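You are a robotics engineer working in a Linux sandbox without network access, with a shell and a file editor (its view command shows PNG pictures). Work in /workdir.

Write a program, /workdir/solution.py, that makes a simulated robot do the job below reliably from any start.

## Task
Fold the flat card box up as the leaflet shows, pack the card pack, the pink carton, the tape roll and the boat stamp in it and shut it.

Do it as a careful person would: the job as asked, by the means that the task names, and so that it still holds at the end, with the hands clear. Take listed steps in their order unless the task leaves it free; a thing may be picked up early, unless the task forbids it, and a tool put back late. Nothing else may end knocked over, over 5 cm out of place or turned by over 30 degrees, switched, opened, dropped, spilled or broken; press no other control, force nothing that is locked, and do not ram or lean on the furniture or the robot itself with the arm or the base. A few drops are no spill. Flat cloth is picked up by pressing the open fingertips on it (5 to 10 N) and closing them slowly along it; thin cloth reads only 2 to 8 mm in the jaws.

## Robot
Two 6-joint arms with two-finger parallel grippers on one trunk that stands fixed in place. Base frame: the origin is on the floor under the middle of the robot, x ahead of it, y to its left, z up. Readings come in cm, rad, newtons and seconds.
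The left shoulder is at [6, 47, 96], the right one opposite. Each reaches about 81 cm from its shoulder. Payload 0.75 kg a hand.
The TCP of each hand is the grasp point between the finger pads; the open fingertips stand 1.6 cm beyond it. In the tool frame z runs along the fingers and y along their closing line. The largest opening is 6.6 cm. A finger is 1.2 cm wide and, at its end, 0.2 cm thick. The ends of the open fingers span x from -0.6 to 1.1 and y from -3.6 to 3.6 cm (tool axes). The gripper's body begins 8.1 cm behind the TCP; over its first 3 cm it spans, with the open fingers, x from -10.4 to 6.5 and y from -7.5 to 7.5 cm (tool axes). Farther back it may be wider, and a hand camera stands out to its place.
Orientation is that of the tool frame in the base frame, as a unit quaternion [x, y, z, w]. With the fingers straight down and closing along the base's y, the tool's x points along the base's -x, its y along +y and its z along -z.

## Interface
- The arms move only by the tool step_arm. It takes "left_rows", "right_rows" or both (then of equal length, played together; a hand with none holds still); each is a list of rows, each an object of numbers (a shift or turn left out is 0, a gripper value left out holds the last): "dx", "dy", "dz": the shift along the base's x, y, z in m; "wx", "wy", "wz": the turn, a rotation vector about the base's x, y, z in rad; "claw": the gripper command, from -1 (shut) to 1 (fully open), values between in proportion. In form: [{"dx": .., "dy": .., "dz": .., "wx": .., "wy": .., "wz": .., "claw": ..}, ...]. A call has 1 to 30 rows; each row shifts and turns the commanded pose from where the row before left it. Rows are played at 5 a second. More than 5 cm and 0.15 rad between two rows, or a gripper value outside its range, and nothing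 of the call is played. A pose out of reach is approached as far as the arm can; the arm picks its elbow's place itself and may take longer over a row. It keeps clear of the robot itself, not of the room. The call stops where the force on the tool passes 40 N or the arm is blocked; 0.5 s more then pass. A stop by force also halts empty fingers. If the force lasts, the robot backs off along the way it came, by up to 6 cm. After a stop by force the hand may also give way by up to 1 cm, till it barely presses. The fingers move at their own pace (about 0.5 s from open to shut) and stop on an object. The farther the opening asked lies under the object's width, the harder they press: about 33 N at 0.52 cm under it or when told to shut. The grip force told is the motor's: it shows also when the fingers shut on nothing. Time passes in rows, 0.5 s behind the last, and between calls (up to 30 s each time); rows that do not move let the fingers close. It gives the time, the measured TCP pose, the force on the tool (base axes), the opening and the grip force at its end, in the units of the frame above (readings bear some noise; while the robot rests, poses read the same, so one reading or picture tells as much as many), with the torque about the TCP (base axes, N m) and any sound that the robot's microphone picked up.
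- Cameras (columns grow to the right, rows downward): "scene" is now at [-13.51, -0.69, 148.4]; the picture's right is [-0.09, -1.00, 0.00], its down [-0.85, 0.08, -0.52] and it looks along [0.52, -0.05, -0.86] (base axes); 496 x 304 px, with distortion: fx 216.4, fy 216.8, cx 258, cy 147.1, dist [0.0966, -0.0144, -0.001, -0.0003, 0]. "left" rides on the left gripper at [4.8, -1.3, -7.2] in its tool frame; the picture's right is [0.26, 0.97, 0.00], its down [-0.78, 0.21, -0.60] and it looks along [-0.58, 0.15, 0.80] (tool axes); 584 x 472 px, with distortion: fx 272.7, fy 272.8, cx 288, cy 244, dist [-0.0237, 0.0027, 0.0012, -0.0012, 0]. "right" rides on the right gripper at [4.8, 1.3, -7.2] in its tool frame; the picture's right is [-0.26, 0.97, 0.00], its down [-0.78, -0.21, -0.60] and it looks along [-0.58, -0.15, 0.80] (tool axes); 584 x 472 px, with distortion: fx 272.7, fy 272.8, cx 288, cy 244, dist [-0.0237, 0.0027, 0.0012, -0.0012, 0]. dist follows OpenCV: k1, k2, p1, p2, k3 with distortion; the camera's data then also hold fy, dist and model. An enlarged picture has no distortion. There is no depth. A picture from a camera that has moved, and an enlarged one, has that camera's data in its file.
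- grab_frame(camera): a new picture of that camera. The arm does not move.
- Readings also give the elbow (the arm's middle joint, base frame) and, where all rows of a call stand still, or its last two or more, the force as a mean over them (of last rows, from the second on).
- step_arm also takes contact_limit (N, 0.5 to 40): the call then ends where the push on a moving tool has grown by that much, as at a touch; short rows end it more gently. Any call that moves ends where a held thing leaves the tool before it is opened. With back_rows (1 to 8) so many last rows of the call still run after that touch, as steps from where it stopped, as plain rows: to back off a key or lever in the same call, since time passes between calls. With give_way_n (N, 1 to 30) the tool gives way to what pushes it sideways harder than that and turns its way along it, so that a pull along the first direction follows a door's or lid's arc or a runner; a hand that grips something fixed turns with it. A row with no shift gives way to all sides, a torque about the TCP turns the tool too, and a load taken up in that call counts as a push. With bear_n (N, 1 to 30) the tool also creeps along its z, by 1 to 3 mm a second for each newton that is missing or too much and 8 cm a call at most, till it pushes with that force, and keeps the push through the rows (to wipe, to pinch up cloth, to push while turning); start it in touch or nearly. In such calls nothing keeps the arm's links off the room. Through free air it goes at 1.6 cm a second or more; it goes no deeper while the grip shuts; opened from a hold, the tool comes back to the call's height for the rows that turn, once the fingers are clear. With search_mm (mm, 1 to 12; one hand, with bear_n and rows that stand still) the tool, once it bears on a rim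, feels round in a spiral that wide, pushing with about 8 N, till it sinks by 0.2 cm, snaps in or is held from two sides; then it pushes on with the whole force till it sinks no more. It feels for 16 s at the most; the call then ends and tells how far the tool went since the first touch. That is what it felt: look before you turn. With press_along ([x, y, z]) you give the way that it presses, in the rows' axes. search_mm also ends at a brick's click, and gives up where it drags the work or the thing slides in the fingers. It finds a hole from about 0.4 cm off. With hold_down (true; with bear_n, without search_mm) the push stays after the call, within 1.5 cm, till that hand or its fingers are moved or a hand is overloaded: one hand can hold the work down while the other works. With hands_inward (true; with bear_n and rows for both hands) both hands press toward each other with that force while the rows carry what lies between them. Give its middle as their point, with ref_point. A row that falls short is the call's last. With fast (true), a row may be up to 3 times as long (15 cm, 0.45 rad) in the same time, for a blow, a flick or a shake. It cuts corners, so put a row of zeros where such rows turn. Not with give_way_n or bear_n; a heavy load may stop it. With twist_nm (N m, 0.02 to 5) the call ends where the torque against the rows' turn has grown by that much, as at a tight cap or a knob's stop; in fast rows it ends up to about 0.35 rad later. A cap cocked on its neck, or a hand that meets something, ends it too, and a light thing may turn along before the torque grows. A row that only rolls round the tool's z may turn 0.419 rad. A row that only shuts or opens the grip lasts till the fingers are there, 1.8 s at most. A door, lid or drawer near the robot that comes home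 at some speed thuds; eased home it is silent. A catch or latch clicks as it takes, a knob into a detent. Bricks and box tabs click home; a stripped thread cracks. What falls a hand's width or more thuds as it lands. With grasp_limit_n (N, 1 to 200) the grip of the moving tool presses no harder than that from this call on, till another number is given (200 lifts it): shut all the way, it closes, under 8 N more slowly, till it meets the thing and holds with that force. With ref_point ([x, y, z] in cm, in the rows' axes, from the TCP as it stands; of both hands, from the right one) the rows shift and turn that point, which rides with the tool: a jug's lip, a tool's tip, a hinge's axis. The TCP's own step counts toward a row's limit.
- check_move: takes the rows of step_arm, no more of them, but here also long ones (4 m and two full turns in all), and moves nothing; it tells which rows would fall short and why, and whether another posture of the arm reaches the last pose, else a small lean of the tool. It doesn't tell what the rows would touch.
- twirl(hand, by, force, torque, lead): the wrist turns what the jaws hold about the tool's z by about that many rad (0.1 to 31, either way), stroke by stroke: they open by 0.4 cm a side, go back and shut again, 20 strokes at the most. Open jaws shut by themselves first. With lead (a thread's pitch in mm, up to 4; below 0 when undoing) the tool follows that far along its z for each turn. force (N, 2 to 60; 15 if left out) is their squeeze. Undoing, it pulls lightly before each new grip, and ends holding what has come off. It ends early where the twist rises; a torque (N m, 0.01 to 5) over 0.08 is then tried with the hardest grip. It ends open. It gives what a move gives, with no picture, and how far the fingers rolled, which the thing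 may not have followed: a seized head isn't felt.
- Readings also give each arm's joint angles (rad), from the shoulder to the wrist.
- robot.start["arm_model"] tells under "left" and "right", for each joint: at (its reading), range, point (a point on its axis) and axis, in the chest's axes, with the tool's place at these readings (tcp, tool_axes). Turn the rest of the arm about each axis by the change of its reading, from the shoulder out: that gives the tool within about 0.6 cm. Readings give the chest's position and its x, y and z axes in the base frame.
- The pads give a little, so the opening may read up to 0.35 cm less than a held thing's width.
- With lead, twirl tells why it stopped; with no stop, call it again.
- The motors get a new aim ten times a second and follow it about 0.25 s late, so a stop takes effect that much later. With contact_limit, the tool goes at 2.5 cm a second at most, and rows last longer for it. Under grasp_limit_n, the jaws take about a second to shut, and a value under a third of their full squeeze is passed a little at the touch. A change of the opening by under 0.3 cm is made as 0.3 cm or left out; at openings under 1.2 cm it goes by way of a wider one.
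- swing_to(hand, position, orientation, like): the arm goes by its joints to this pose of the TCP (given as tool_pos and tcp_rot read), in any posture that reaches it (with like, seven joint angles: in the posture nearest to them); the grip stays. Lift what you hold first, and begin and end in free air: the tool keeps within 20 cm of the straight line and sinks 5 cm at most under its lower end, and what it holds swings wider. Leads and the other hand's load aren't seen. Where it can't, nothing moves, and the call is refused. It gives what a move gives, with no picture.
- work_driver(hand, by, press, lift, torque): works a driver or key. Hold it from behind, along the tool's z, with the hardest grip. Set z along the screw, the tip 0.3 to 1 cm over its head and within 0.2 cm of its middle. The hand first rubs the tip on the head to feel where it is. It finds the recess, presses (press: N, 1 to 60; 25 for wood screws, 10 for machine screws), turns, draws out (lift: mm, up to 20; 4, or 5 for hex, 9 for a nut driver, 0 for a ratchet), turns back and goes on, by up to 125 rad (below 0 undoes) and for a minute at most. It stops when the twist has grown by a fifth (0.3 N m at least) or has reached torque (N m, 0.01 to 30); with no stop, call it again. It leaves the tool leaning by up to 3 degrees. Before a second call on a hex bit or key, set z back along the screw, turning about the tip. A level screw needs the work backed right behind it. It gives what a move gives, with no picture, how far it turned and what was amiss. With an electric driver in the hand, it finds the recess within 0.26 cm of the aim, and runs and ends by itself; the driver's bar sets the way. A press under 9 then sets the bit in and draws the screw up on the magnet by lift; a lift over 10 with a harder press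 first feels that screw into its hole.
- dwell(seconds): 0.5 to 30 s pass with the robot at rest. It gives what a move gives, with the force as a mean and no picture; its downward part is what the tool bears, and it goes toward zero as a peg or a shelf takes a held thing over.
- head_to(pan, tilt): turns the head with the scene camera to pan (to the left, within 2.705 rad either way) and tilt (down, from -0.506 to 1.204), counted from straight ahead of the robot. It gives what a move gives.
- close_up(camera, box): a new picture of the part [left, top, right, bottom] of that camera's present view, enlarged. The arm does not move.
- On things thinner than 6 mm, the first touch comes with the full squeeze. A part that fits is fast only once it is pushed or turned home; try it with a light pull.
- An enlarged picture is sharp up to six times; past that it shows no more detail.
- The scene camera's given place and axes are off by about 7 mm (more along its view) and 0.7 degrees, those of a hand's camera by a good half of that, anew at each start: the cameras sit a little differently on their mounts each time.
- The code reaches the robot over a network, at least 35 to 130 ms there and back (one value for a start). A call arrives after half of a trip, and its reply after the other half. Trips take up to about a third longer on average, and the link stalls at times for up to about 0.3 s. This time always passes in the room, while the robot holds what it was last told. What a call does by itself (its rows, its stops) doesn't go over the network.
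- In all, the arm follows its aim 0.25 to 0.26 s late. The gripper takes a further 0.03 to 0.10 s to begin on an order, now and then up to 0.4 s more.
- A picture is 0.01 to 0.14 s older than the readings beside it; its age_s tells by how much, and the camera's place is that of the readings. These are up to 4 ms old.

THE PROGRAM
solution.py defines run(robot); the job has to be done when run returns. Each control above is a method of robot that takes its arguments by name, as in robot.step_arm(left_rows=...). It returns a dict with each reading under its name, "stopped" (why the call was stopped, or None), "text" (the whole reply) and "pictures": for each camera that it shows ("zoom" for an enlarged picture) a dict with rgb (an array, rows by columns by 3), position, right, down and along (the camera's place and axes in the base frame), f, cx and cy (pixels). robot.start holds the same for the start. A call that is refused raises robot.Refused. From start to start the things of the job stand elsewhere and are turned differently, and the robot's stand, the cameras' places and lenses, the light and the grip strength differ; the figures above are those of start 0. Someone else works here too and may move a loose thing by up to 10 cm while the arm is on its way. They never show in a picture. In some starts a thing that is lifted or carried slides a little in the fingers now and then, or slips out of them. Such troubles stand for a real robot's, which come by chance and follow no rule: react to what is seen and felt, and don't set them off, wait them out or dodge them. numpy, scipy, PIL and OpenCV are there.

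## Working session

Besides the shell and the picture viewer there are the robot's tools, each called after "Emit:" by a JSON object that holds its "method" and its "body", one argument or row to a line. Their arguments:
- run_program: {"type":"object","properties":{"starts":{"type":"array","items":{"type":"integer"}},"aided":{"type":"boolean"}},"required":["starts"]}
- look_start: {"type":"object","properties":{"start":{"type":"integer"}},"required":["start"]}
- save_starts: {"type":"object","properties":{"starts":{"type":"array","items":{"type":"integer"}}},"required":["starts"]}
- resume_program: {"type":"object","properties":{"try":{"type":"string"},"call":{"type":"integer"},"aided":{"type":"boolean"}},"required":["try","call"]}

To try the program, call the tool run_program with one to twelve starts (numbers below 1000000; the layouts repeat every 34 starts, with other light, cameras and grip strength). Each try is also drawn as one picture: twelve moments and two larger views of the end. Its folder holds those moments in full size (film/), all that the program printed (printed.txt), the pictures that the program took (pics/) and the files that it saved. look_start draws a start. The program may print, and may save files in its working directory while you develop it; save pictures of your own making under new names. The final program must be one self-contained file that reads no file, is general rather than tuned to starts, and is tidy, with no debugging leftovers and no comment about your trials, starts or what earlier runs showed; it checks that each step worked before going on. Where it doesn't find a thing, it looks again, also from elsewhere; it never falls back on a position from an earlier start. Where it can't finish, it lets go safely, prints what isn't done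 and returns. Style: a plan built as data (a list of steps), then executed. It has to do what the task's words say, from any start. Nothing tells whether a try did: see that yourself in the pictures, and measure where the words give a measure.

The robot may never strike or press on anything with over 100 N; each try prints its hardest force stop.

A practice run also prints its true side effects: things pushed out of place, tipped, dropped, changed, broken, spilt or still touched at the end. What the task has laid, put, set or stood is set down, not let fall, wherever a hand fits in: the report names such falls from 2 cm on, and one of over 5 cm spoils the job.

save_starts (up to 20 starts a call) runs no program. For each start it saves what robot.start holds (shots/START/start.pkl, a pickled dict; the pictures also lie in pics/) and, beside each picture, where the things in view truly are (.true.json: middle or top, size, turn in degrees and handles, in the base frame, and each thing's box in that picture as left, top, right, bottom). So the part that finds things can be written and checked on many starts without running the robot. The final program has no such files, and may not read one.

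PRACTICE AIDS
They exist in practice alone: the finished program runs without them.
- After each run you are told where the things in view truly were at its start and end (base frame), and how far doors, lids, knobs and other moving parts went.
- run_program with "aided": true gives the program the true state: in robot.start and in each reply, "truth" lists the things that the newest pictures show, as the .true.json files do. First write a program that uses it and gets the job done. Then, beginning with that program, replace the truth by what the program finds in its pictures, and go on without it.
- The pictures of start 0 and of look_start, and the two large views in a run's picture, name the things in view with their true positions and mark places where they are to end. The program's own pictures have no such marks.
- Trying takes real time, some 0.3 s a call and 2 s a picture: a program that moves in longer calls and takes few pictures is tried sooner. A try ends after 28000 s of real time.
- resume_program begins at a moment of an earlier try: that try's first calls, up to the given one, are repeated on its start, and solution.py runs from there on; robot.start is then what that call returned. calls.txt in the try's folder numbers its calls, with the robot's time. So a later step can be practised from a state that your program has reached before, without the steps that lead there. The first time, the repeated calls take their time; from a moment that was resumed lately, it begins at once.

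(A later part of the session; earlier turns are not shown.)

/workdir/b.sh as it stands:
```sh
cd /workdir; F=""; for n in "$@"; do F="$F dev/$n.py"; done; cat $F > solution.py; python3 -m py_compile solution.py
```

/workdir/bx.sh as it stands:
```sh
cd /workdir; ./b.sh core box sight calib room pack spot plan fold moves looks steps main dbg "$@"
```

```bash
cd /workdir && cat dev/main.py dev/moves.py dev/dbg.py
```

```text
# ---------------------------------------------------------------- the plan

# Where the box stands for a step: its middle's distance from the table's edge and along it, and its yaw from the edge.
Station = namedtuple("Station", "inset along yaw play")
EAR_OVER_EDGE = Station(7.8, 19.0, -7, 1.0)
SIDES_ON_TABLE = Station(12.0, 19.5, -5, 2.0)
SQUARE = Station(15.5, 21.0, -10, 2.0)
ASKEW = Station(19.0, 19.0, 86, 2.0)
FRONT_OVER_EDGE = Station(12.0, 23.5, 23, 1.5)
FACING = Station(11.5, 23.3, 28, 2.5)

NEAR_BY = [(a, b, c) for a in (-2, 2) for b in (-4, 0, 4) for c in (-12, 0, 12)]

# `shapes` are the angles that a step may leave, the wanted ones first; `check` tells whether it has worked.
Step = namedtuple("Step", "what station action arguments shapes loose check")
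SIDES, LID = ("right side", "left side"), ("back wall", "lid")
SPRUNG = [dict(zip(FRONT, angles)) for angles in ((50, 42, 62), (48, 42, 5), (8, 42, 0), (3, 10, 0))]
SHUT = [dict(zip(LID + ("lid flap",), angles)) for angles in ((88, 89, 89), (77, 54, 70), (46, 45, 60), (46, 20, 55))]


def reached(**least):
    return lambda bot: all(bot.box.angles[name.replace("_", " ")] > angle for name, angle in least.items())


def folding(what, station, action, side, name, rest, least, loose, *more):
    return Step(f"{what} the {name}", station, action, (side, name, *more), [{name: rest}], loose + (name,), reached(**{name: least}))


def standing(side):
    name, ears = side + " side", (side + " front ear", side + " back ear")
    return Step("stand up the " + name, SQUARE, press_side, (side, name), [{name: 82, **dict.fromkeys(ears, -30)}], SIDES + ears, reached(**{name: 72}))


def packing(name):
    return Step(f"pack the {name}", FACING, pack, (name,), [{}], (), lambda bot: name in bot.done)


def lid_down(least):
    return lambda bot: bot.box.angles["back wall"] > 82 and bot.box.angles["back wall"] + bot.box.angles["lid"] > least


PLAN = [
    Step("lift the right side", EAR_OVER_EDGE, start_side, (), [{"right side": 50}], SIDES[:1], reached(right_side=35)),
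    Step("lift the left side", SIDES_ON_TABLE, start_left_side, (), [{"left side": 25}], SIDES, reached(left_side=13)),
    *map(standing, ("right", "left")),
    folding("fold in", SQUARE, fold_ear, "right", "right front ear", 74, 62, SIDES),
    folding("fold in", SQUARE, fold_ear, "left", "left back ear", 90, 72, SIDES),
    folding("fold in", ASKEW, fold_ear, "right", "left front ear", 74, 62, SIDES),
    folding("fold in", ASKEW, fold_ear, "left", "right back ear", 90, 72, SIDES),
    Step("roll the front wall and lock its tabs", FRONT_OVER_EDGE, roll_front, (), [ROLLED] + SPRUNG,
         ("front wall", "inner wall") + SIDES, lambda bot: bot.clicks >= 2 and bot.box.angles["front wall"] > 70),
    Step("raise the back wall", FACING, raise_back, (), [{"back wall": 29, "lid": 19}], LID, reached(back_wall=18)),
    folding("bend", FACING, bend, "left", "left lid wing", 68, 50, LID, 130),
    folding("bend", FACING, bend, "left", "right lid wing", 68, 50, LID, 130),
    folding("crease", FACING, crease, "left", "left lid wing", 92, 82, LID),
    folding("crease", FACING, crease, "left", "right lid wing", 92, 82, LID),
    folding("bend", FACING, bend, "left", "lid flap", 58, 45, LID, 120),
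    Step("draw the board with the goods nearer", FACING, fetch_board, (), [{}], (), lambda bot: board_reach(bot, bot.board.foot) < 55),
    *map(packing, GOODS),
    Step("put the board back", None, return_board, (), [{}], (), board_is_home),
    Step("shut the lid", FACING, shut, (), SHUT, LID + ("lid flap",), lid_down(168)),
    Step("press the lid home", None, press_lid, (), [{"back wall": 90, "lid": 90}], LID, lambda bot: "lid" in bot.done and lid_down(175)(bot)),
]


def effort(bot, step, box):
    """What a step would cost with the box standing so."""
    try:
        return next(step.action(bot, box, *step.arguments))
    except Trouble:
        return np.inf


def best_stand(bot, step):
    """The box at the step's station, or near it where the hands have more room; and what the step costs there."""
    along, (inset, place, yaw, _) = cross(bot.inward, UP), step.station
    best, least = None, (np.inf, np.inf)
    for far, more in ((0, [(0, 0, 0)]), (0.1, np.r_[np.diag((2, 2.5, 10)), -np.diag((2, 2.5, 10))]), (0.2, NEAR_BY)):
        if least[0] < far + 0.45:
            break
        for a, b, c in more:
            middle = bot.inward * (bot.edge + inset + a * (step.station is not EAR_OVER_EDGE)) + along * (place + b) + UP * (TABLE + CARD / 2)
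            box = fitted_in(bot, bot.box.moved(middle, np.degrees(np.arctan2(along[1], along[0])) + yaw + c))
            cost = effort(bot, step, box)
            if best is None or cost + far < least[0]:
                best, least = box, (cost + far, cost)
    return best, least[1]


def bring(bot, step):
    """Move the box to where the step can be done."""
    for _ in range(7):
        box, (goal, cost) = bot.box, best_stand(bot, step)
        off = max(np.linalg.norm(goal.middle - box.middle), abs(wrapped(goal.yaw - box.yaw)) / 4)
        if off < 0.7 or off < step.station.play and effort(bot, step, box) < max(0.6, cost + 0.2):
            return
        log('  bring', goal.middle[:2], round(goal.yaw), 'cost %.2f' % cost)  # dbg
        attempt(bot, carry if max(box.angles[name] for name in SIDES) > 35 else slide, goal)
        look(bot, [goal, box], SIDES)
        note_room(bot)


def work(bot, step):
    """An action first yields what it will cost, and then goes on to do its work."""
    list(step.action(bot, bot.box, *step.arguments))


def attempt(bot, action, *arguments):
    """Do something; if it goes wrong, get the hands clear and say what happened."""
    try:
        action(bot, *arguments)
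    except (Trouble, bot.robot.Refused) as trouble:
        print(f"Letting go: {trouble}.")
        log('  TROUBLE', trouble)  # dbg
        let_go(bot)
        return False
    return True


def perform(bot, step, tries=4):
    for _ in range(tries):
        if step.check(bot):
            return
        log('STEP', step.what, bot.n)  # dbg
        if step.station:
            bring(bot, step)
        attempt(bot, work, step)
        look(bot, [bot.box.folded(shape) for shape in step.shapes] + [bot.box] * any(step.shapes), step.loose)
    if not step.check(bot):
        raise Trouble("it has failed again and again")


def run(robot):
    bot, left_to_do = Bot(robot, robot.start["arm_model"]), list(PLAN)
    try:
        if not any(attempt(bot, survey) for _ in range(3)):
            raise Trouble("the flat box can't be measured")
        while left_to_do:
            perform(bot, left_to_do[0])
            left_to_do.pop(0)
        print("The box is folded, packed and shut.")
    except (Trouble, robot.Refused) as trouble:
        let_go(bot)
        print(f"Stopped: {trouble}. Not done: " + "; ".join(step.what for step in left_to_do))


# ---------------------------------------------------------------- plain moves

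PARK = {"left": np.array([29.0, 37.0, 96.0]), "right": np.array([28.0, -33.0, 96.0])}
WORK = np.array([35.0, 5.0, TABLE])      # the middle of the place where both hands reach


def natural(hand, point, spin=0.0, more=0.0):
    """Tool axes that lean toward the shoulder only as far as the reach needs, and so many degrees more."""
    back = (hand.arm.shoulder - point) * (1, 1, 0)
    lean = np.clip((np.linalg.norm(back) - 55) * 2.6 + more, 0, 45)
    return leaning(about(UP, spin) @ cross(back, UP), unit(back) * lean)


def park(bot):
    """Both hands go out of the scene camera's way and turn their own cameras to the work; the higher one first, if it can."""
    def go(hand):
        place = PARK[hand.side]
        away = unit((place - WORK) * (1, 1, 0))
        if np.linalg.norm(hand.pose[0] - place) > 3:
            travel(hand, (place, leaning(cross(away, UP), away * 36), OPEN), bot.box)

    lower, higher = sorted(bot.hands, key=lambda hand: hand.pose[0][2])
    with suppress(Trouble):
        go(higher)
    go(lower)
    go(higher)


def lead(hand, way, step=0.8, free=False):
    """Follow the poses; where the opening changes much, the hand waits for its fingers."""
    poses, width = [], hand.aim[2]
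    for pose in way:
        poses += [pose] * (3 if abs(pose[2] - width) > 1.4 else 1)
        width = pose[2]
    if hand.move(poses, step, 0.08, free):
        raise Trouble(f"the {hand.side} hand was stopped")


def seize(hand, way):
    """Follow the poses, the last of which shuts the jaws on card."""
    lead(hand, way)
    if not 0.1 < hand.opening < 1.3:
        raise Trouble(f"the card isn't in the {hand.side} hand's jaws")


def nudge(hand, pose, rows=1):
    """Go to a pose while the jaws work on card, which may slip in them or keep the arm from going all the way."""
    for _ in range(3):
        stopped = hand.move([pose] * (3 if abs(pose[2] - hand.aim[2]) > 1.4 else rows), 0.9, 0.08)
        if not stopped:
            break
        if "held thing" not in stopped and "out of reach" not in stopped:
            raise Trouble(f"the {hand.side} hand was stopped")


def knead(hand, way, rows=2):
    """Follow the poses one by one, each from where the hand has truly got to."""
    for pose in way:
        nudge(hand, pose, rows)
        hand.resume()


def urge(hand, way, most=0.07):
    """Follow the poses against a resistance: the command runs ahead by what the hand falls short."""
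    for pose in way:
        for _ in range(3):
            nudge(hand, pose)
            hand.push = np.clip(hand.push + 0.8 * (hand.arm.joints(*pose[:2]) - hand.q), -most, most)
            if np.linalg.norm(hand.pose[0] - pose[0]) < 0.45:
                break


def urge_both(bot, lefts, rights, most=0.07):
    """As `urge`, for the two hands at once."""
    for goals in zip(lefts, rights):
        goals = dict(zip((bot.left, bot.right), goals))
        for _ in range(3):
            stopped = bot.step({hand: hand.rows(between([hand.aim, goal], 0.6, 0.06)) for hand, goal in goals.items()})
            if stopped and "held thing" not in stopped:
                raise Trouble("the hands were stopped")
            for hand, goal in goals.items():
                hand.push = np.clip(hand.push + 0.8 * (hand.arm.joints(*goal[:2]) - hand.q), -most, most)
            if all(np.linalg.norm(hand.pose[0] - goal[0]) < 0.3 for hand, goal in goals.items()):
                break


def ease(hand):
    """Take the push out of the command."""
    hand.push, hand.aim = np.zeros(6), (*hand.pose, hand.aim[2])


def settle(hand, pose):
    for _ in range(4):
        lead(hand, [pose], 1.0, True)
        if np.linalg.norm(hand.pose[0] - pose[0]) < 0.15:
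            break


def hover(hand, pose, box, height=6.0):
    travel(hand, hand.arm.reined(shifted(pose, UP * height)), box)


def alight(hand, pose):
    lead(hand, [shifted(pose, UP * 2)], 3.0, True)
    settle(hand, pose)


def bear(hand, newtons, direction=-UP, **options):
    """Creep on till the fingertips push that hard in this direction."""
    beyond = hand.arm.give(hand.q, direction * (newtons + 3))
    hand.bot.step({hand: STILL * 10}, bear_n=newtons, press_along=unit(beyond).tolist(), **options)
    hand.command = (hand.command[0] + beyond, hand.command[1])


def pin(hand, pose, newtons=14):
    """From above the pose, set the fingertips down and keep them pushing."""
    alight(hand, shifted(pose, UP * 0.6))
    bear(hand, newtons, hold_down=True)


def rise(hand, by=7.0, way=None):
    """Draw the hand off; card that has been caught on a finger may slip from it."""
    p, R = hand.pose
    way = unit(UP - R[:, 2]) if way is None else way
    poses = [(p + way * d, R, hand.aim[2]) for d in (0.1, 0.5, 1.2)] + [hand.arm.reined((p + way * by, R, hand.aim[2]))]
    if hand.move(poses, 3.0, 0.08, True):
        lead(hand, poses[-1:], 3.0, True)


def draw(bot, ways, newtons):
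    """The hands bear on what lies under them and draw it over the table along their ways."""
    for hand, way in ways.items():
        alight(hand, shifted(way[0], UP * 0.6))

    def play(rows):
        if bot.step(rows, bear_n=newtons, press_along=[0, 0, -1]):
            raise Trouble("the hands were stopped")

    play(dict.fromkeys(ways, STILL * 8))
    offs = {hand: hand.pose[0] - way[0][0] for hand, way in ways.items()}
    for first in (1, -1):
        play({hand: hand.rows([shifted(pose, offs[hand]) for pose in way[first:]]) for hand, way in ways.items()})
    for hand in ways:
        rise(hand)


def let_go(bot):
    """Whatever the hands are at: open them a little and draw them up and back, gripping ones first."""
    for hand in sorted(bot.hands, key=lambda hand: -hand.opening):
        p, R = hand.pose
        if p[2] < TABLE + 21:
            ease(hand)
            width, way = min(OPEN, hand.opening + 3), unit(UP - 2 * R[:, 2])
            for pose in [(p, R, width)] * 2 + [(p + way, R, width)] + [hand.arm.reined((p + way * d, R, width)) for d in (4, 8)]:
                with suppress(Trouble):
                    hand.move([pose, pose], 1.5)


import pickle, time, traceback
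np.set_printoptions(precision=2, suppress=True, linewidth=200, legacy='1.25')
LOG=open('log.txt','w'); DATA=[]; TRUTH={}; FRESH=set(); T0=time.time(); VERBOSE=[0]; SPENT={}
def log(*a): print(*a,file=LOG,flush=True)
def note(r):
    if r.get('truth'): FRESH.clear()
    for t in r.get('truth') or []: n=t['name'].replace('flat card box ',''); TRUTH[n]=t; FRESH.add(n)
_call=Bot.call; Bot.n=0
def call(self,name,**k):
    t=time.time(); r=_call(self,name,**k); note(r); self.n+=1; u=SPENT.setdefault(name,[0,0]); u[0]+=1; u[1]+=time.time()-t
    if r.get('stopped'): log('   STOP',self.n,r['stopped'][:90])
    for k_ in r:
        if 'allow' not in k_ and 'so far' not in k_ and 'heard' not in k_ and not k_.startswith(('left_','right_','chest','head','time','pict','text','truth','stopped')) and name=='step_arm': log('   KEY',self.n,k_[:40],str(r[k_])[:110])
    for line in r.get('text','').split('\n'):
        if 'heard' in line: log('   SOUND',self.n,line[:100])
    if name=='step_arm':
        DATA.append(dict(tag='move',n=self.n,truth=dict(TRUTH),stop=r.get('stopped'),hands={h.side:dict(aim=h.aim,pose=h.pose,w=h.opening,grip=h.grip,force=h.force) for h in self.hands if h.side+'_rows' in k},box=self.box and (self.box.middle,self.box.axes,self.box.angles)))
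    return r
Bot.call=call
SHORT={k:''.join(w[0] for w in k.split()) for k in CREASES}; SHORT['lid']='lid'; SHORT['lid flap']='flap'
def pack_view(v): return dict(rgb=v.rgb.astype(np.uint8),clear=v.clear.copy(),f=v.f,centre=v.centre,position=v.position,axes=v.axes)
def keep_data(tag,data,box): DATA.append(dict(tag=tag,data=data,box=(box.middle,box.axes,box.angles),truth=dict(TRUTH)))
def state(b):
    return dict(errors=[h.errors for h in b.hands],sag=[h.sag for h in b.hands],band=[h.band for h in b.hands],build=[h.build for h in b.hands],
        box=(b.box.middle,b.box.axes,b.box.angles),things=b.things,boards=[x and (x.foot,x.yaw) for x in (b.board,b.board_home)],
        plain={k:getattr(b,k) for k in ('scene_shift','scene_turn','inward','edge','clicks')},packed=sorted(b.done))
OFF=[None]
def note_look(b,views,guesses,loose,X):
    DATA.append(dict(tag='look',n=b.n,views=[pack_view(v) for v in views],guesses=[(g.middle,g.axes,g.angles) for g in guesses],loose=loose,box=(X.middle,X.axes,X.angles),truth=dict(TRUTH)))
    T=TRUTH.get('flat card box'); e=''
    if T: e='err %s %.0f'%(np.round((X.middle-T['centre'])[:2],1),wrapped(X.yaw-T['yaw']))+(' TILT %s'%T['tilt'] if T['tilt']>1 else '')
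    ang=' '.join('%s:%d'%(SHORT[k],round(X.angles[k]))+('(%d)'%round(TRUTH[k]['now']) if k in TRUTH and abs(TRUTH[k]['now']-X.angles[k])>3.5 else '') for k in CREASES if k in loose or (k in TRUTH and abs(TRUTH[k]['now']-X.angles[k])>8))
    log('  look',b.n,'%.2f'%agreement(views,X),np.round(X.middle[:2],1),'%.0f'%X.yaw,e,ang)
def note_good(b,view,score,g):
    T=TRUTH.get(g.name); e='err %s %.0f'%(np.round(g.foot+UP*g.size[2]/2-T['centre'],1),wrapped(g.yaw-T['yaw'],90)) if T else ''
    log('   good',b.n,g.name,'%.2f'%score,np.round(g.foot,1),round(g.yaw),e)
    if view: DATA.append(dict(tag='good',views=[pack_view(view)],truth=dict(TRUTH),name=g.name))
def shot(b):
    if VERBOSE[0]:
        v=scene(b,b.box.dots(),3); DATA.append(dict(tag='busy',n=b.n,views=[pack_view(v)],truth=dict(TRUTH)))
def work(b,step):
    for c in step.action(b,b.box,*step.arguments): log('   cost %.2f'%c,*(CHOSE if c else ()))
_perform=perform
def perform(b,step,*a):
    if 'LAST' in globals() and not 'N' in vars(b) and PLAN.index(step)>LAST or b.last['time_s']>4200: raise Trouble('dev stop')
    DATA.append(dict(tag='state',n=b.n,step=PLAN.index(step),state=state(b))); _perform(b,step,*a)
_run=run
def resume(robot,S,first,last):
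    b=Bot(robot,MODEL); note(robot.start); b.n=b.N=N0
    for h,e,s,d,u in zip(b.hands,S['errors'],S['sag'],S['band'],S['build']):
        h.build=(np.array(u[0]),np.array(u[1])); h.motors=Arm(*h.build); h.sag,h.band=np.array(s),np.array(d); h.correct(np.array(e)); h.restart()
    b.box=Box(*S['box']); b.things=np.array(S['things']); b.board,b.board_home=[x and Good('board',*x) for x in S['boards']]; b.done=set(S['packed'])
    for k,v in S['plain'].items(): setattr(b,k,np.array(v) if isinstance(v,list) else v)
    scene(b)
    if 'job' in globals(): return job(b)
    for step in PLAN[first:last]: perform(b,step)
def run(robot):
    try:
        if 'RESUME' in globals() and robot.start['time_s']>1: resume(robot,*RESUME)
        else: _run(robot)
    except Exception: log(traceback.format_exc()[-900:])
    finally:
        log('end',round(time.time()-T0),'cpu',round(time.process_time()),{k:(a,round(b)) for k,(a,b) in SPENT.items()}); pickle.dump(DATA,open('data.pkl','wb'))
MODEL={"left": {"point": [[6.0, 47.0, -4.81], [6.0, 47.0, 0.0], [6.0, 47.0, 0.0], [18.39, 34.64, 25.08], [32.44, 20.62, 22.64], [39.47, 13.61, 21.42], [39.38, 13.74, 10.95]], "tcp": [39.31, 13.86, 1.45]}, "right": {"point": [[6.0, -47.0, -4.8], [6.0, -47.0, 0.0], [6.0, -47.0, 0.0], [4.34, -45.46, 30.5], [18.59, -58.69, 25.8], [25.71, -65.31, 23.46], [25.54, -65.18, 12.98]], "tcp": [25.38, -65.07, 3.49]}}
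```

```bash
cd /workdir && sed -i 's/FRONT_OVER_EDGE = Station(12.0, 23.5, 23, 1.5)/FRONT_OVER_EDGE = Station(10.5, 23.5, 23, 1.5)/' dev/main.py && ./bx.sh && cat tmp/t5.py && python3 tmp/t5.py 074_start{1,2,4,7,8,14}; diff dev_074/main.py dev/main.py; nproc
```

```text
exec(open('/workdir/tmp/p2.py').read())
step=PLAN[8]
for r in sys.argv[1:]:
    b=st(r,8); b.box=b.box.folded({'right front ear':74,'left front ear':74})
    box,c=best_stand(b,step); b.box=box; effort(b,step,box); n=station(b,step.station)
    s='%s %s %d %s %.2f %s %s'%(r,box.middle[:2],box.yaw,'nom' if np.allclose(n.middle,box.middle) and abs(n.yaw-box.yaw)<1 else 'MOVED',c,*CHOSE[:2]) if c<9 else r+' inf '+str(CHOSE)
    if c>9: print(s); continue
    way=roll_stroke(box)(*CHOSE[1][0]); put(b.right,way[-1]); b.last['right_gripper_width']=0.8
    rolled=box.folded(dict.fromkeys(FRONT,90))
    try: choose(b.left,click_stroke(rolled),CLICK_SETTINGS,Keep([rolled],PANELS)); s+=' | %s %s'%(CHOSE[0],CHOSE[1][0])
    except Trouble as t: s+=' | '+str(t)
    parked(b)
    s+=' | '+' '.join('%.2f'%effort(b,step,box.folded(x)) for x in SPRUNG+[ROLLED])
    print(s)
074_start1 [34.34  1.73] -21 nom 0.29 [0.01 0.28 0.  ] ((4, 40, 0, 20, 1), (0, 2, 30, 90, 180)) | [0.26 0.   0.71] (-6, 10, 180, 330) | 0.31 0.77 0.29 0.29 0.31
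074_start2 [34.8   1.25] -22 nom 0.27 [0.   0.27 0.  ] ((4, 40, 0, 20, 1), (0, 2, 30, 90, 180)) | [0.3  0.   0.03] (-5, 26, 150, 30) | 0.28 0.74 0.27 0.27 0.28
074_start4 [34.07  1.15] -21 nom 0.32 [0.   0.32 0.  ] ((4, 40, 0, 20, 1), (0, 2, 30, 90, 180)) | [0.23 0.   0.71] (-6, 10, 180, 330) | 0.33 0.80 0.32 0.32 0.33
074_start7 [34.51  1.27] -22 nom 0.28 [0.   0.28 0.  ] ((4, 40, 0, 20, 1), (0, 2, 30, 90, 180)) | [0.38 0.   0.29] (-6, 18, 150, 30) | 0.29 0.77 0.28 0.28 0.30
074_start8 [34.15  0.92] -22 nom 0.29 [0.   0.29 0.  ] ((4, 40, 0, 20, 1), (0, 2, 30, 90, 180)) | [0.42 0.   0.29] (-6, 18, 150, 30) | 0.30 0.77 0.29 0.29 0.30
074_start14 [34.28  1.36] -21 nom 0.29 [0.   0.28 0.  ] ((4, 40, 0, 20, 1), (0, 2, 30, 90, 180)) | [0.37 0.   0.56] (-5, 18, 150, 30) | 0.30 0.77 0.29 0.29 0.30
19c19
< SPRUNG = [dict(zip(FRONT, angles)) for angles in ((50, 45, 60), (50, 35, 5), (10, 25, 0))]
---
> SPRUNG = [dict(zip(FRONT, angles)) for angles in ((50, 42, 62), (48, 42, 5), (8, 42, 0), (3, 10, 0))]
37c37
<     return Step(f"pack the {name}", FACING, pack, (name,), [{}], (), lambda bot: name in bot.packed)
---
>     return Step(f"pack the {name}", FACING, pack, (name,), [{}], (), lambda bot: name in bot.done)
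48c48
<     folding("fold in", SQUARE, fold_ear, "right", "right front ear", 90, 72, SIDES),
---
>     folding("fold in", SQUARE, fold_ear, "right", "right front ear", 74, 62, SIDES),
50c50
<     folding("fold in", ASKEW, fold_ear, "right", "left front ear", 90, 72, SIDES),
---
>     folding("fold in", ASKEW, fold_ear, "right", "left front ear", 74, 62, SIDES),
52c52,53
<     Step("roll the front wall and lock its tabs", FRONT_OVER_EDGE, roll_front, (), SPRUNG, FRONT + SIDES, lambda bot: bot.locked),
---
>     Step("roll the front wall and lock its tabs", FRONT_OVER_EDGE, roll_front, (), [ROLLED] + SPRUNG,
>          ("front wall", "inner wall") + SIDES, lambda bot: bot.clicks >= 2 and bot.box.angles["front wall"] > 70),
63c64
<     Step("press the lid home", None, press_lid, (), [{"back wall": 90, "lid": 90}], LID, lid_down(177)),
---
>     Step("press the lid home", None, press_lid, (), [{"back wall": 90, "lid": 90}], LID, lambda bot: "lid" in bot.done and lid_down(175)(bot)),
2
```

```bash
cd /workdir && cat dev/looks.py dev/room.py dev/pack.py dev/spot.py
```

```text
# ---------------------------------------------------------------- looking

HEAD_POSES = [(0.12, 0.97), (0.5, 0.9), (-0.3, 0.9), (0.12, 0.7)]
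SEEN = 0.5                  # a fit of the box counts from this agreement on


def scene(bot, points=None, margin=0.0):
    """The scene camera's view with the arms left out; enlarged, if points are given, to these and a margin (cm)."""
    if points is None:
        picture = bot.call("grab_frame", camera="scene")["pictures"]["scene"]
    else:
        pixels, size = bot.wide.project(points), np.array(bot.wide.clear.shape[::-1])
        margin *= bot.wide.f / np.linalg.norm(points.mean(0) - bot.wide.position)
        corners = np.clip(pixels.min(0) - margin, 0, size - 30), np.clip(pixels.max(0) + margin, 30, size)
        picture = bot.call("close_up", camera="scene", box=[int(c) for c in np.concatenate(corners)])["pictures"]["zoom"]
    view = View(picture)
    view.position, view.axes = view.position + bot.scene_shift, bot.scene_turn @ view.axes
    for hand in bot.hands:
        view.hide_spheres(hand.balls)
    if points is None:
        bot.wide = view
    return view


def hide_box(view, box):
    for name in PANELS:
        R, t = box.place(name)
        view.hide(PANELS[name][3] @ R.T + t, int(1.2 * view.f / np.linalg.norm(box.middle - view.position)) + 1)
    return view


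def note_room(bot):
    """Note the table's edge and all that is not the box."""
    view = hide_box(scene(bot), bot.box)
    if not bot.board_home:
        bot.inward, bot.edge = table_edge(view)
    bot.things = clutter(view, bot.inward, bot.edge)


def find_blank(bot):
    for pan, tilt in HEAD_POSES:
        bot.call("head_to", pan=pan, tilt=tilt)
        bot.scene_shift, bot.scene_turn = np.zeros(3), np.eye(3)
        box = search_box(scene(bot), Box(WORK + UP * CARD / 2, np.eye(3)), 30, range(0, 360, 4))
        view = scene(bot, box.dots(), 5)
        box = refine([view], box, (), (12, 8, 5, 3, 3))
        log('   blank', box.middle, box.yaw, agreement([view], box))  # dbg
        if agreement([view], box) > 0.45:
            return box
    raise Trouble("the flat box is nowhere to be seen")


def survey(bot):
    """Find the blank, and learn from pictures of it how the arms and the cameras truly stand."""
    park(bot)
    first = bot.box = find_blank(bot)
    note_room(bot)
    shots = []
    for hand in bot.hands:
        for pose in viewpoints(hand, first, 8):
            with suppress(Trouble):
                travel(hand, pose, first)
                shots.append(Shot(hand))
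        park(bot)
    view = scene(bot, first.dots(), 5)
    box, agreeing = fit_hands(bot.hands, shots, first)
    keep_data('shots', [(s.hand.side, s.picture, s.reading, s.opening, s.other) for s in shots], first)  # dbg
    if agreeing < 5 or agreement([view], first) < 0.45:
        raise Trouble("the pictures of the flat box don't agree")
    position, axes = view.position, view.axes
    fit_camera(view, box, (30, 20, 12, 6, 4, 3, 3), (0.9, 0.015))
    if agreement([view], box) < SEEN:
        raise Trouble("the scene camera doesn't bear the hands' cameras out")
    bot.box, bot.scene_shift, bot.scene_turn = box, view.position - position, view.axes @ axes.T
    note_room(bot)
    bot.board_home = find_board(bot)


def views_of(bot, boxes, margin):
    return [scene(bot, np.vstack([box.dots() for box in boxes]), margin)] + [Shot(hand).view() for hand in bot.hands]


def look(bot, guesses, loose):
    """Find the box anew. The first guess is what is expected; the loose creases may have changed."""
    if bot.clicks >= 2 and "front wall" not in loose:
        guesses, loose = [guess.folded(ROLLED) for guess in guesses], [name for name in loose if name not in ROLLED]
    if not attempt(bot, park):
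        park(bot)
    starts = guesses
    for margin in (3, 8, 12):
        views = views_of(bot, starts, margin)
        box = fit_box(views, starts, loose)
        note_look(bot, views, starts, loose, box)  # dbg
        if agreement(views, box) > SEEN and min(np.linalg.norm(box.middle - start.middle) for start in starts) < margin:
            bot.box = box
            return
        wide = scene(bot)
        starts = [search_box(wide, guess, 18, range(-90, 91, 4)) for guess in guesses + [guesses[0].folded(box.angles)]]
    raise Trouble("the box is not to be made out")


def confirm(bot):
    """With the hands on their way: is the box still where it was seen?"""
    views = views_of(bot, [bot.box], 3)
    log('   confirm %.2f' % agreement(views, bot.box))  # dbg
    if agreement(views, bot.box) < 0.42:
        raise Trouble("the box has moved")


def find_board(bot):
    view = hide_box(scene(bot), bot.box)
    if bot.board:
        score, board = search_board(view, bot.board.foot, 22, bot.board.yaw + np.arange(-44, 45, 2))
    else:
        score, board = search_board(view, WORK + (15, -10, 0), 30, np.arange(0, 180, 2))
    log('   board %.2f' % score, board.foot, board.yaw)  # dbg
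    if score < 0.2:
        raise Trouble("the board with the goods is not to be seen")
    bot.board = board
    return board


def find_good(bot, name):
    """Look for a thing on and about the board, then about the box, then from above with the hands' cameras."""
    park(bot)
    board, best = find_board(bot), (-np.inf,)
    for hand, around in [(None, board.foot), (None, bot.box.middle), (bot.right, board.foot), (bot.left, bot.box.middle)]:
        if hand:
            above = np.r_[around[:2], TABLE + 20] + 8 * unit((hand.arm.shoulder - around) * (1, 1, 0))
            travel(hand, (above, natural(hand, above), OPEN), bot.box)
        view = Shot(hand).view() if hand else scene(bot, around[None], 23)
        best = max(best, search_good(view, name, around, 20, board), key=lambda found: found[0])
        note_good(bot, view, *best)  # dbg
        if best[0] > 0.78:
            return best[1]
    if best[0] < 0.6:
        raise Trouble(f"the {name} is nowhere to be seen")
    return best[1]


def seen_again(hand, good):
    """A thing as it shows now, with the hand above it, near where it is thought to be."""
    views = Shot(hand).view(5), scene(hand.bot, good.foot[None], 8)
    sightings = [sighted(view, good) for view in views]
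    for view, (score, seen) in zip(views, sightings): note_good(hand.bot, view, score, seen)  # dbg
    score, seen = max(sightings, key=lambda sighting: sighting[0])
    if score < 0.55 or np.abs(seen.foot - good.foot).max() > 1.3:
        raise Trouble(f"the {good.name} isn't where it should be")
    return seen


# ---------------------------------------------------------------- the table and what else is on it

def table_edge(view):
    """The table's front edge: the direction into the table, and how far along it the edge lies."""
    tone = np.float32(np.clip(view.rgb.sum(2) / view.table.sum() * 1.3, 0, 1) * np.clip(1.4 - 4 * np.abs(view.warm), 0, 1))
    offsets, best = np.arange(0, 36, 0.1), (-np.inf,)
    for degrees in np.arange(33, 57, 0.5):
        inward = heading(degrees)
        points = offsets[:, None, None] * inward + np.arange(10, 60, 0.5)[:, None] * cross(inward, UP) + UP * TABLE
        pixels = view.project(points)
        shown, tones = open_to(view, points) & (pick(view.warm, pixels) < 0.6), pick(tone, pixels)
        steps = (np.maximum(0, tones[8:] - tones[:-8]) * shown[8:]).sum(1)
        if steps.max() > best[0]:
            best = steps.max(), inward, offsets[steps.argmax() + 4]
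    if best[0] < 5:
        raise Trouble("the table's edge is not to be seen")
    return best[1:]


def clutter(view, inward, edge):
    """Points of what lies on the table. The leaflet, large and white, is taken to rise from its rim."""
    cells = grid((55, 15), 50, 0.5, TABLE + 0.9)
    rgb, warm = (pick(image, view.project(cells)) for image in (view.rgb, view.warm))
    shown = open_to(view, cells) & (cells @ inward > edge + 1)
    near = np.linalg.norm(cells[..., :2] - (35, 10), axis=2) < 48
    table = np.percentile(rgb[shown & near & (np.abs(warm) < 0.3)], 60, axis=0)
    white = np.uint8(shown & ((rgb / table).min(2) > 1.3))
    coloured = np.uint8(shown & (np.abs(warm) > 0.5) & (rgb.max(2) > 0.6 * table.max()))
    tall = np.zeros_like(white)
    for outline in cv2.findContours(cv2.morphologyEx(white, cv2.MORPH_CLOSE, np.ones((3, 3))), cv2.RETR_EXTERNAL, cv2.CHAIN_APPROX_SIMPLE)[0]:
        if cv2.contourArea(outline) > 400:
            cv2.fillConvexPoly(tall, cv2.convexHull(outline), 1)
    rise = np.minimum(0.35 * cv2.distanceTransform(tall, cv2.DIST_L2, 3), 20)[..., None]
    points = cells + (view.position - cells) * rise / (view.position[2] - TABLE)
    taken = (tall | cv2.morphologyEx(coloured | white, cv2.MORPH_OPEN, np.ones((4, 4)))) > 0
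    return np.vstack([points[::3, ::3][(taken & near)[::3, ::3]], NOWHERE])


# ---------------------------------------------------------------- the goods

BOARD = 0.9                 # thickness of the board on which the goods lie
GOODS_BOARD = (17.0, 19.0, BOARD)
# size; place (u, v) in the box; the jaws' line there, from u; the jaws' possible lines on the thing, from its length
GOODS = {"card pack": ((7.0, 5.0, 1.6), (-3.2, 0.0), 90, (90,)),
         "pink carton": ((4.0, 4.0, 1.6), (3.1, 3.2), 0, (0, 90)),
         "tape roll": ((4.0, 4.0, 1.6), (3.2, -2.5), 0, range(0, 180, 15)),
         "boat stamp": ((3.6, 2.8, 1.7), (-2.2, 4.35), 0, (0,))}


class Good:
    """One of the things to pack: the middle of its underside, and the heading of its length."""

    def __init__(self, name, foot, yaw):
        self.name, self.foot, self.yaw, self.size = name, np.array(foot, float), yaw, GOODS[name][0] if name in GOODS else GOODS_BOARD

    def width(self, line):
        return self.size[line == 90]

    def dots(self):
        """Points of its upper face."""
        length, width, height = self.size
        outline = np.c_[oblong(-length / 2, length / 2, -width / 2, width / 2), np.zeros(4)]
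        return self.foot + spread(outline, 1.0) @ about(UP, self.yaw).T + UP * height


def spin_to_place(good, box, line, lean, flip, half_turns):
    return wrapped(box.yaw + GOODS[good.name][2] - good.yaw - line, 180) + 180 * half_turns


def take_stroke(good, box):
    """Take a thing by its sides, carry it low over the wall and set it down at its place."""
    place = box.point("floor", *GOODS[good.name][1], CARD / 2)

    def make(line, lean, flip, half_turns):
        jaws = heading(good.yaw + line)
        back, slant = cross(jaws, UP), np.sin(np.radians(lean))
        R = leaning(jaws * flip, back * lean)
        hold = UP * (0.35 + 0.8 * abs(slant)) - back * 0.4 * slant
        spin = spin_to_place(good, box, line, lean, flip, half_turns)

        def pose(t, height, width):
            F, foot = about(UP, spin * t), good.foot + (place - good.foot) * t
            return at(np.r_[foot[:2], height] + F @ hold, F @ R, width)
        wide, loose, high = min(OPEN, good.width(line) + 2.2), good.width(line) + 0.7, TABLE + WALL + 1.5
        return [pose(0, high, wide), pose(0, good.foot[2], wide)] + [pose(t, high, good.width(line)) for t in np.linspace(0, 1, 6)] + \
               [pose(1, place[2], loose), pose(1, high, loose)]
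    return make


def take_settings(name):
    return [(abs(lean) / 100 + abs(half_turns) / 10, (line, lean, flip, half_turns))
            for line in GOODS[name][3] for lean in (0, 10, -10, 20, -20, 30, -30, 38, -38) for flip in (1, -1) for half_turns in (-1, 0, 1)]


def drag_stroke(hand, good, shift):
    """Both fingertips bear on a thing's top and draw it along, leaning as the reach needs."""
    def make(u, v, width, more, flip):
        top = good.foot + about(UP, good.yaw) @ (u, v, good.size[2])
        axes = [(point, natural(hand, point, flip, more)) for t in np.linspace(0, 1, 8) for point in [top + shift * t]]
        return [at(point + UP * 0.8 * np.hypot(*R[:2, 2]), R, width) for point, R in axes]
    return make


def drag_settings(good):
    offsets, widths = ((0,), (good.size[1] - 1.8,)) if good.name in GOODS else ((0, 1.5, -1.5, 3.5, -3.5), (6, 2))
    return [(np.hypot(u, v) / 15 + (width < 3) / 8 + abs(more) / 100, (u, v, width, more, flip))
            for u in offsets for v in offsets for width in widths for more in (-4, 3, 10) for flip in (0, 180)]


# ---------------------------------------------------------------- finding the goods by their prints

def oval(u, v, a, b):
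    return [(u + a * np.cos(t), v + b * np.sin(t)) for t in np.arange(0, 2 * np.pi, 0.2)]


def patch(u, v):
    return oblong(u - 0.2, u + 0.2, v - 0.16, v + 0.16)


# the upper faces, as outlines in cm with their colours in parts of the table's grey
PRINTS = {
    "tape roll": [(oval(0, 0, 2, 2), (0.5, 1.2, 1.2)), (oval(0, 0, 1.3, 1.3), (0.8, 0.62, 0.42))],
    "pink carton": [(oblong(-2, 2, -2, 2), (1.9, 1.2, 1.4)), (oval(0, 0.15, 1.27, 1.27), (1.9, 1.55, 1.35))]
                   + [(patch(u, v), (0.7, 0.5, 0.5)) for u, v in ((-0.37, 1.3), (-1.02, -0.78), (1.02, -0.78))],
    "card pack": [(oblong(-3.5, 3.5, -2.5, 2.5), (2.0, 1.95, 1.9)), (oblong(-3.15, 3.15, 0.6, 2.15), (1.75, 1.75, 1.75)),
                  (oblong(-3.15, 3.15, -0.3, 0.6), (1.37, 1.34, 1.16)), (oblong(-3.15, 3.15, -2.15, -0.3), (1.07, 1.06, 0.7)),
                  (oval(0.75, -1.4, 2.2, 0.42), (1.35, 1.44, 1.5)), (oblong(-3.0, -1.3, -1.7, -0.4), (0.6, 0.6, 0.45))],
    "boat stamp": [(oblong(-1.8, 1.8, -1.4, 1.4), (1.8, 1.5, 1.15)), (oblong(-1.25, 1.25, -1.1, -0.45), (1.35, 1.09, 0.8)),
                   (oblong(-0.7, 0.7, -0.72, -0.33), (0.55, 0.5, 0.45)), (oblong(-0.04, 0.04, -0.33, 0.95), (1.0, 0.85, 0.7))],
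}


WOOD = np.array([1.75, 1.4, 1.0], np.float32)


def tint(colours):
    """Colours on a scale on which more light only adds a constant, and wood is neutral."""
    return np.log((colours + 0.2) / (WOOD + 0.2)).astype(np.float32)


def painted(name, yaw, step):
    """A thing's upper face as a picture from above, its mean brightness taken off, and the weight of each pixel."""
    fine, half = 0.04, int(np.hypot(*GOODS[name][0][:2]) / 2 / step) + 2
    size = int(round((2 * half + 1) * step / fine))
    image = np.zeros((size, size, 4), np.float32)
    for outline, colour in PRINTS[name]:
        corners = np.array(outline) @ about(UP, yaw)[:2, :2].T
        cv2.fillPoly(image, [np.int32(np.round((corners[:, ::-1] / fine + (size - 1) / 2) * 16))], (*colour, 1), shift=4)
    image = cv2.resize(cv2.GaussianBlur(image, (0, 0), 0.1 / fine), (2 * half + 1,) * 2, interpolation=cv2.INTER_AREA)
    face, weight = tint(image[..., :3] / np.maximum(image[..., 3:], 0.01)), np.clip(image[..., 3] * 4 - 3, 0, 1)
    weight /= weight.sum()
    return face - (face.mean(2) * weight).sum(), weight


def match_print(view, name, top, half, step, yaws):
    """How well (up to 1), where and at which yaw a thing's print shows in the level square about `top`."""
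    cells = grid(top, half + 4.5, step, top[2])
    footprint = step * view.f / np.linalg.norm(top - view.position)
    image = tint(pick(cv2.GaussianBlur(view.rgb, (0, 0), 0.4 * footprint), view.project(cells)) / view.table)
    planes = np.dstack([image.mean(2), (image ** 2).sum(2), ~open_to(view, cells)]).astype(np.float32)
    outside, best = np.abs(cells - top).max(2) > half, (-np.inf,)
    for yaw in yaws:
        face, weight = painted(name, yaw, step)
        mean, square, hidden = cv2.split(cv2.filter2D(planes, -1, weight))
        shared = sum(cv2.filter2D(image[..., c], -1, face[..., c] * weight) for c in range(3))
        scores = 2 * shared / (square - 3 * mean ** 2 + ((face ** 2).sum(2) * weight).sum()) - hidden / 2 - 9 * outside
        cell = np.unravel_index(scores.argmax(), scores.shape)
        best = max(best, (scores[cell], cells[cell], yaw), key=lambda found: found[0])
    return best


def sighted(view, good, half=1.5, turns=range(-12, 13, 3)):
    """A thing's exact place near where it is thought to be, and how well it shows there."""
    rise = UP * good.size[2]
    score, top, yaw = match_print(view, good.name, good.foot + rise, half, 0.08, good.yaw + np.array(turns if "roll" not in good.name else [0]))
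    return score, Good(good.name, top - rise, yaw)


def search_good(view, name, around, half, board):
    """Look for a thing over a wide square; it lies on the board or on the table."""
    height = GOODS[name][0][2]
    _, top, yaw = match_print(view, name, np.r_[around[:2], TABLE + BOARD + height], half, 0.2, range(0, 1 if "roll" in name else 360, 12))
    if np.any(np.abs((top - board.foot) @ about(UP, board.yaw))[:2] > np.array(board.size[:2]) / 2):
        top += (top - view.position) * BOARD / (view.position - top)[2]
    return sighted(view, Good(name, top - UP * height, yaw), 0.8)


def search_board(view, around, half, yaws):
    cells = grid(around, half + 15, 0.25, TABLE + BOARD * 0.6)
    evidence = np.clip(3 * pick(view.warm, view.project(cells)) - 1.5, -1, 1) * open_to(view, cells)
    length, width, _ = GOODS_BOARD
    corners = np.c_[oblong(-length / 2, length / 2, -width / 2, width / 2), np.zeros(4)]
    score, middle, yaw = best_place(evidence, cells, lambda yaw: [corners @ about(UP, yaw).T], yaws, half)
    return score, Good("board", np.r_[middle[:2], TABLE], yaw)
```

Emit:
{"method": "run_program", "body": {
  "starts": [2,11,14,0,3,5,6,9,16,17],
  "aided": true
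}}

```text
start 2: the program ran to its end; ended at 1380 s after 733 calls; force stops 1, the hardest at 42 N; side effects: none; picture: runs/075_start2/film.png
truly, at the start (base frame, cm): flat card box middle [36.9, 12.2, 74.1], turned -53.0 degrees; card pack middle [60.3, -2.9, 75.7], turned -55.0 degrees; flat card box inside top [37.1, 12.3, 74.3], turned -53.0 degrees; pink carton middle [65.0, -10.6, 75.7], turned -66.0 degrees; tape roll middle [51.9, -7.4, 75.7], turned 121.0 degrees; boat stamp middle [56.3, -14.7, 75.7], turned -49.0 degrees; flat card box front wall middle [29.9, 6.9, 74.1], turned to -0.0 degrees (shut 90.0, open 0.0); flat card box wall top middle [27.9, 5.4, 74.1], turned to -0.0 degrees (shut 90.0, open 0.0); flat card box right front ear middle [36.3, -1.8, 74.1], turned to -0.0 degrees (shut 90.0, open 0.0); flat card box inner wall middle [26.0, 3.9, 74.1], turned to 0.0 degrees (shut 90.0, open 0.0); flat card box right side middle [43.5, 3.6, 74.1], turned to 0.0 degrees (shut 90.0, open 0.0); flat card box left side middle [30.3, 20.8, 74.1], turned to 0.0 degrees (shut 90.0, open 0.0); flat card box left front ear middle [23.2, 15.3, 74.1], turned to -0.0 degrees (shut 90.0, open 0.0); flat card box back wall middle [43.9, 17.6, 74.1], turned to -0.0 degrees (shut 90.0, open 0.0); flat card box right back ear middle [50.4, 9.0, 74.1], turned to 0.0 degrees (shut 90.0, open 0.0); goods board middle [57.8, -8.5, 74.4], turned -59.0 degrees
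truly, at the end (base frame, cm): flat card box middle [32.8, 0.7, 74.1], turned -20.0 degrees; card pack middle [59.9, -4.4, 75.7], turned -47.0 degrees; flat card box inside top [32.9, 0.9, 74.3], turned -20.0 degrees; pink carton middle [65.6, -11.3, 75.7], turned -58.0 degrees; tape roll middle [52.3, -9.9, 75.7], turned 129.0 degrees; boat stamp middle [57.6, -16.5, 75.7], turned -41.0 degrees; flat card box left lid wing middle [29.5, 20.4, 74.2], turned to 1.0 degrees (shut 90.0, open 0.0); flat card box lid flap middle [41.3, 24.2, 74.2], turned to 0.3 degrees (shut 90.0, open 0.0); flat card box inner wall middle [28.6, -11.1, 76.4], turned to 8.8 degrees (shut 90.0, open 0.0); flat card box lid middle [38.6, 16.8, 74.2], turned to -1.0 degrees (shut 90.0, open 0.0); flat card box wall top middle [29.0, -9.8, 74.4], turned to 48.5 degrees (shut 90.0, open 0.0); flat card box right front ear middle [37.4, -9.7, 76.9], turned to 44.3 degrees (shut 90.0, open 0.0); flat card box left back ear middle [28.4, 9.0, 76.9], turned to 91.1 degrees (shut 90.0, open 0.0); flat card box front wall middle [29.8, -7.6, 74.2], turned to 0.0 degrees (shut 90.0, open 0.0); flat card box back wall middle [35.8, 9.0, 74.2], turned to 0.8 degrees (shut 90.0, open 0.0); flat card box left front ear middle [24.0, -3.7, 77.0], turned to 71.2 degrees (shut 90.0, open 0.0)
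truly, parts that move: flat card box front wall turns from 90 (shut) to 0 (open) degrees: -0 at the start, -3.7 to 13.1 on the way, 0 at the end; flat card box wall top turns from 90 (shut) to 0 (open) degrees: -0 at the start, -1.5 to 98.8 on the way, 48.5 at the end; flat card box right front ear turns from 90 (shut) to 0 (open) degrees: -0 at the start, -58.5 to 136.1 on the way, 44.3 at the end; flat card box inner wall turns from 90 (shut) to 0 (open) degrees: 0 at the start, -1.5 to 24.3 on the way, 8.8 at the end; flat card box right side turns from 90 (shut) to 0 (open) degrees: 0 at the start, 0 to 155.7 on the way, 65.1 at the end; flat card box left side turns from 90 (shut) to 0 (open) degrees: 0 at the start, -0.1 to 150.3 on the way, 72.9 at the end; flat card box left front ear turns from 90 (shut) to 0 (open) degrees: -0 at the start, -39.6 to 139 on the way, 71.2 at the end; flat card box back wall turns from 90 (shut) to 0 (open) degrees: -0 at the start, -0 to 9.1 on the way, 0.8 at the end
Letting go: the right hand was stopped.
Stopped: it has failed again and again. Not done: roll the front wall and lock its tabs; raise the back wall; bend the left lid wing; bend the right lid wing; crease the left lid wing; crease the right lid wing; bend the lid flap; draw the board with the goods nearer; pack the card pack; pack the pink carton; pack the tape roll; pack the boat stamp; put the board back; shut the lid; press the lid home

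start 11: the program ran to its end; ended at 1319 s after 662 calls; force stops 1, the hardest at 42 N; side effects: none; picture: runs/075_start11/film.png
truly, at the start (base frame, cm): flat card box middle [35.0, 13.1, 74.1], turned -50.0 degrees; card pack middle [57.0, -2.3, 75.7], turned -39.0 degrees; flat card box inside top [35.1, 13.2, 74.3], turned -50.0 degrees; pink carton middle [63.5, -8.5, 75.7], turned -50.0 degrees; tape roll middle [50.1, -8.9, 75.7], turned 137.0 degrees; boat stamp middle [56.3, -14.7, 75.7], turned -33.0 degrees; flat card box front wall middle [28.3, 7.4, 74.1], turned to -0.0 degrees (shut 90.0, open 0.0); flat card box wall top middle [26.3, 5.8, 74.1], turned to -0.0 degrees (shut 90.0, open 0.0); flat card box right side middle [42.0, 4.8, 74.1], turned to 0.0 degrees (shut 90.0, open 0.0); flat card box back wall middle [41.8, 18.8, 74.1], turned to -0.0 degrees (shut 90.0, open 0.0); flat card box left side middle [28.1, 21.4, 74.1], turned to 0.0 degrees (shut 90.0, open 0.0); flat card box inner wall middle [24.5, 4.2, 74.1], turned to 0.0 degrees (shut 90.0, open 0.0); flat card box right front ear middle [35.0, -1.0, 74.1], turned to -0.0 degrees (shut 90.0, open 0.0); flat card box left front ear middle [21.2, 15.5, 74.1], turned to -0.0 degrees (shut 90.0, open 0.0); flat card box right back ear middle [48.7, 10.4, 74.1], turned to 0.0 degrees (shut 90.0, open 0.0); flat card box left back ear middle [34.8, 27.0, 74.1], turned to 0.0 degrees (shut 90.0, open 0.0)
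truly, at the end (base frame, cm): flat card box middle [34.4, -0.8, 74.1], turned -21.0 degrees; card pack middle [56.9, -2.6, 75.7], turned -38.0 degrees; flat card box inside top [34.5, -0.7, 74.3], turned -21.0 degrees; pink carton middle [63.7, -8.6, 75.7], turned -49.0 degrees; tape roll middle [50.3, -9.4, 75.7], turned 138.0 degrees; boat stamp middle [56.6, -15.0, 75.7], turned -32.0 degrees; flat card box left lid wing middle [31.5, 18.9, 74.3], turned to 1.0 degrees (shut 90.0, open 0.0); flat card box inner wall middle [29.9, -12.4, 76.5], turned to 2.0 degrees (shut 90.0, open 0.0); flat card box lid flap middle [43.3, 22.5, 74.3], turned to 0.4 degrees (shut 90.0, open 0.0); flat card box right front ear middle [38.3, -10.9, 76.8], turned to 50.1 degrees (shut 90.0, open 0.0); flat card box wall top middle [30.4, -11.2, 74.4], turned to 56.5 degrees (shut 90.0, open 0.0); flat card box lid middle [40.5, 15.2, 74.3], turned to -1.3 degrees (shut 90.0, open 0.0); flat card box front wall middle [31.2, -9.1, 74.2], turned to 0.0 degrees (shut 90.0, open 0.0); flat card box left front ear middle [25.5, -5.2, 76.9], turned to 69.6 degrees (shut 90.0, open 0.0); flat card box left back ear middle [30.2, 7.5, 76.9], turned to 90.9 degrees (shut 90.0, open 0.0); striped hand towel middle [29.0, 66.1, 75.7], its own corners [[32.5, 55.5, 74.3], [21.1, 64.1, 74.1], [29.4, 71.5, 79.1], [36.8, 68.2, 74.1]], 36% lying open
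truly, parts that move: flat card box front wall turns from 90 (shut) to 0 (open) degrees: -0 at the start, -2.7 to 10.2 on the way, 0 at the end; flat card box wall top turns from 90 (shut) to 0 (open) degrees: -0 at the start, -1.4 to 102.8 on the way, 56.5 at the end; flat card box right side turns from 90 (shut) to 0 (open) degrees: 0 at the start, 0 to 152.4 on the way, 74.1 at the end; flat card box back wall turns from 90 (shut) to 0 (open) degrees: -0 at the start, -0.1 to 9.8 on the way, 1.6 at the end; flat card box left side turns from 90 (shut) to 0 (open) degrees: 0 at the start, -0.1 to 150.8 on the way, 74.3 at the end; flat card box inner wall turns from 90 (shut) to 0 (open) degrees: 0 at the start, -2 to 15 on the way, 2 at the end; flat card box right front ear turns from 90 (shut) to 0 (open) degrees: -0 at the start, -47.8 to 136.7 on the way, 50.1 at the end; flat card box left front ear turns from 90 (shut) to 0 (open) degrees: -0 at the start, -42 to 136.8 on the way, 69.6 at the end
Letting go: the right hand was stopped.
Stopped: it has failed again and again. Not done: roll the front wall and lock its tabs; raise the back wall; bend the left lid wing; bend the right lid wing; crease the left lid wing; crease the right lid wing; bend the lid flap; draw the board with the goods nearer; pack the card pack; pack the pink carton; pack the tape roll; pack the boat stamp; put the board back; shut the lid; press the lid home

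start 14: the program ran to its end; ended at 1348 s after 715 calls; force stops 1, the hardest at 44 N; side effects: none; picture: runs/075_start14/film.png
truly, at the start (base frame, cm): flat card box middle [36.7, 11.2, 74.1], turned -45.0 degrees; card pack middle [58.5, -1.2, 75.7], turned -49.0 degrees; flat card box inside top [36.8, 11.3, 74.3], turned -45.0 degrees; pink carton middle [63.8, -8.4, 75.7], turned -60.0 degrees; tape roll middle [50.6, -6.4, 75.7], turned 127.0 degrees; boat stamp middle [55.6, -13.3, 75.7], turned -43.0 degrees; flat card box right front ear middle [38.0, -2.9, 74.1], turned to -0.0 degrees (shut 90.0, open 0.0); flat card box left side middle [29.1, 18.8, 74.1], turned to 0.0 degrees (shut 90.0, open 0.0); flat card box left front ear middle [22.7, 12.4, 74.1], turned to -0.0 degrees (shut 90.0, open 0.0); goods board middle [56.6, -7.0, 74.4], turned -53.0 degrees; flat card box left back ear middle [35.2, 25.0, 74.1], turned to 0.0 degrees (shut 90.0, open 0.0); flat card box inner wall middle [27.0, 1.4, 74.1], turned to 0.0 degrees (shut 90.0, open 0.0); flat card box front wall middle [30.5, 4.9, 74.1], turned to -0.0 degrees (shut 90.0, open 0.0); flat card box back wall middle [42.9, 17.4, 74.1], turned to -0.0 degrees (shut 90.0, open 0.0); flat card box right side middle [44.4, 3.5, 74.1], turned to 0.0 degrees (shut 90.0, open 0.0); flat card box wall top middle [28.7, 3.1, 74.1], turned to -0.0 degrees (shut 90.0, open 0.0)
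truly, at the end (base frame, cm): flat card box middle [34.7, 1.3, 74.1], turned -18.0 degrees; card pack middle [58.7, -2.9, 75.7], turned -41.0 degrees; flat card box inside top [34.7, 1.5, 74.3], turned -18.0 degrees; pink carton middle [65.0, -9.3, 75.7], turned -52.0 degrees; tape roll middle [51.7, -9.3, 75.7], turned 135.0 degrees; boat stamp middle [57.6, -15.3, 75.7], turned -35.0 degrees; flat card box left lid wing middle [30.6, 20.9, 74.3], turned to 1.0 degrees (shut 90.0, open 0.0); flat card box lid flap middle [42.2, 25.1, 74.4], turned to 0.3 degrees (shut 90.0, open 0.0); flat card box inner wall middle [30.9, -10.5, 76.6], turned to 0.8 degrees (shut 90.0, open 0.0); flat card box lid middle [39.9, 17.6, 74.3], turned to -1.4 degrees (shut 90.0, open 0.0); flat card box wall top middle [31.3, -9.3, 74.6], turned to 56.3 degrees (shut 90.0, open 0.0); flat card box right front ear middle [39.3, -7.8, 77.1], turned to 68.7 degrees (shut 90.0, open 0.0); flat card box left back ear middle [29.9, 9.5, 77.0], turned to 90.5 degrees (shut 90.0, open 0.0); flat card box front wall middle [32.0, -7.1, 74.2], turned to 1.4 degrees (shut 90.0, open 0.0); striped hand towel middle [29.0, 66.1, 75.7], its own corners [[32.5, 55.5, 74.3], [21.1, 64.1, 74.1], [29.4, 71.5, 79.1], [36.8, 68.2, 74.1]], 36% lying open; flat card box left front ear middle [26.1, -3.0, 77.1], turned to 81.2 degrees (shut 90.0, open 0.0)
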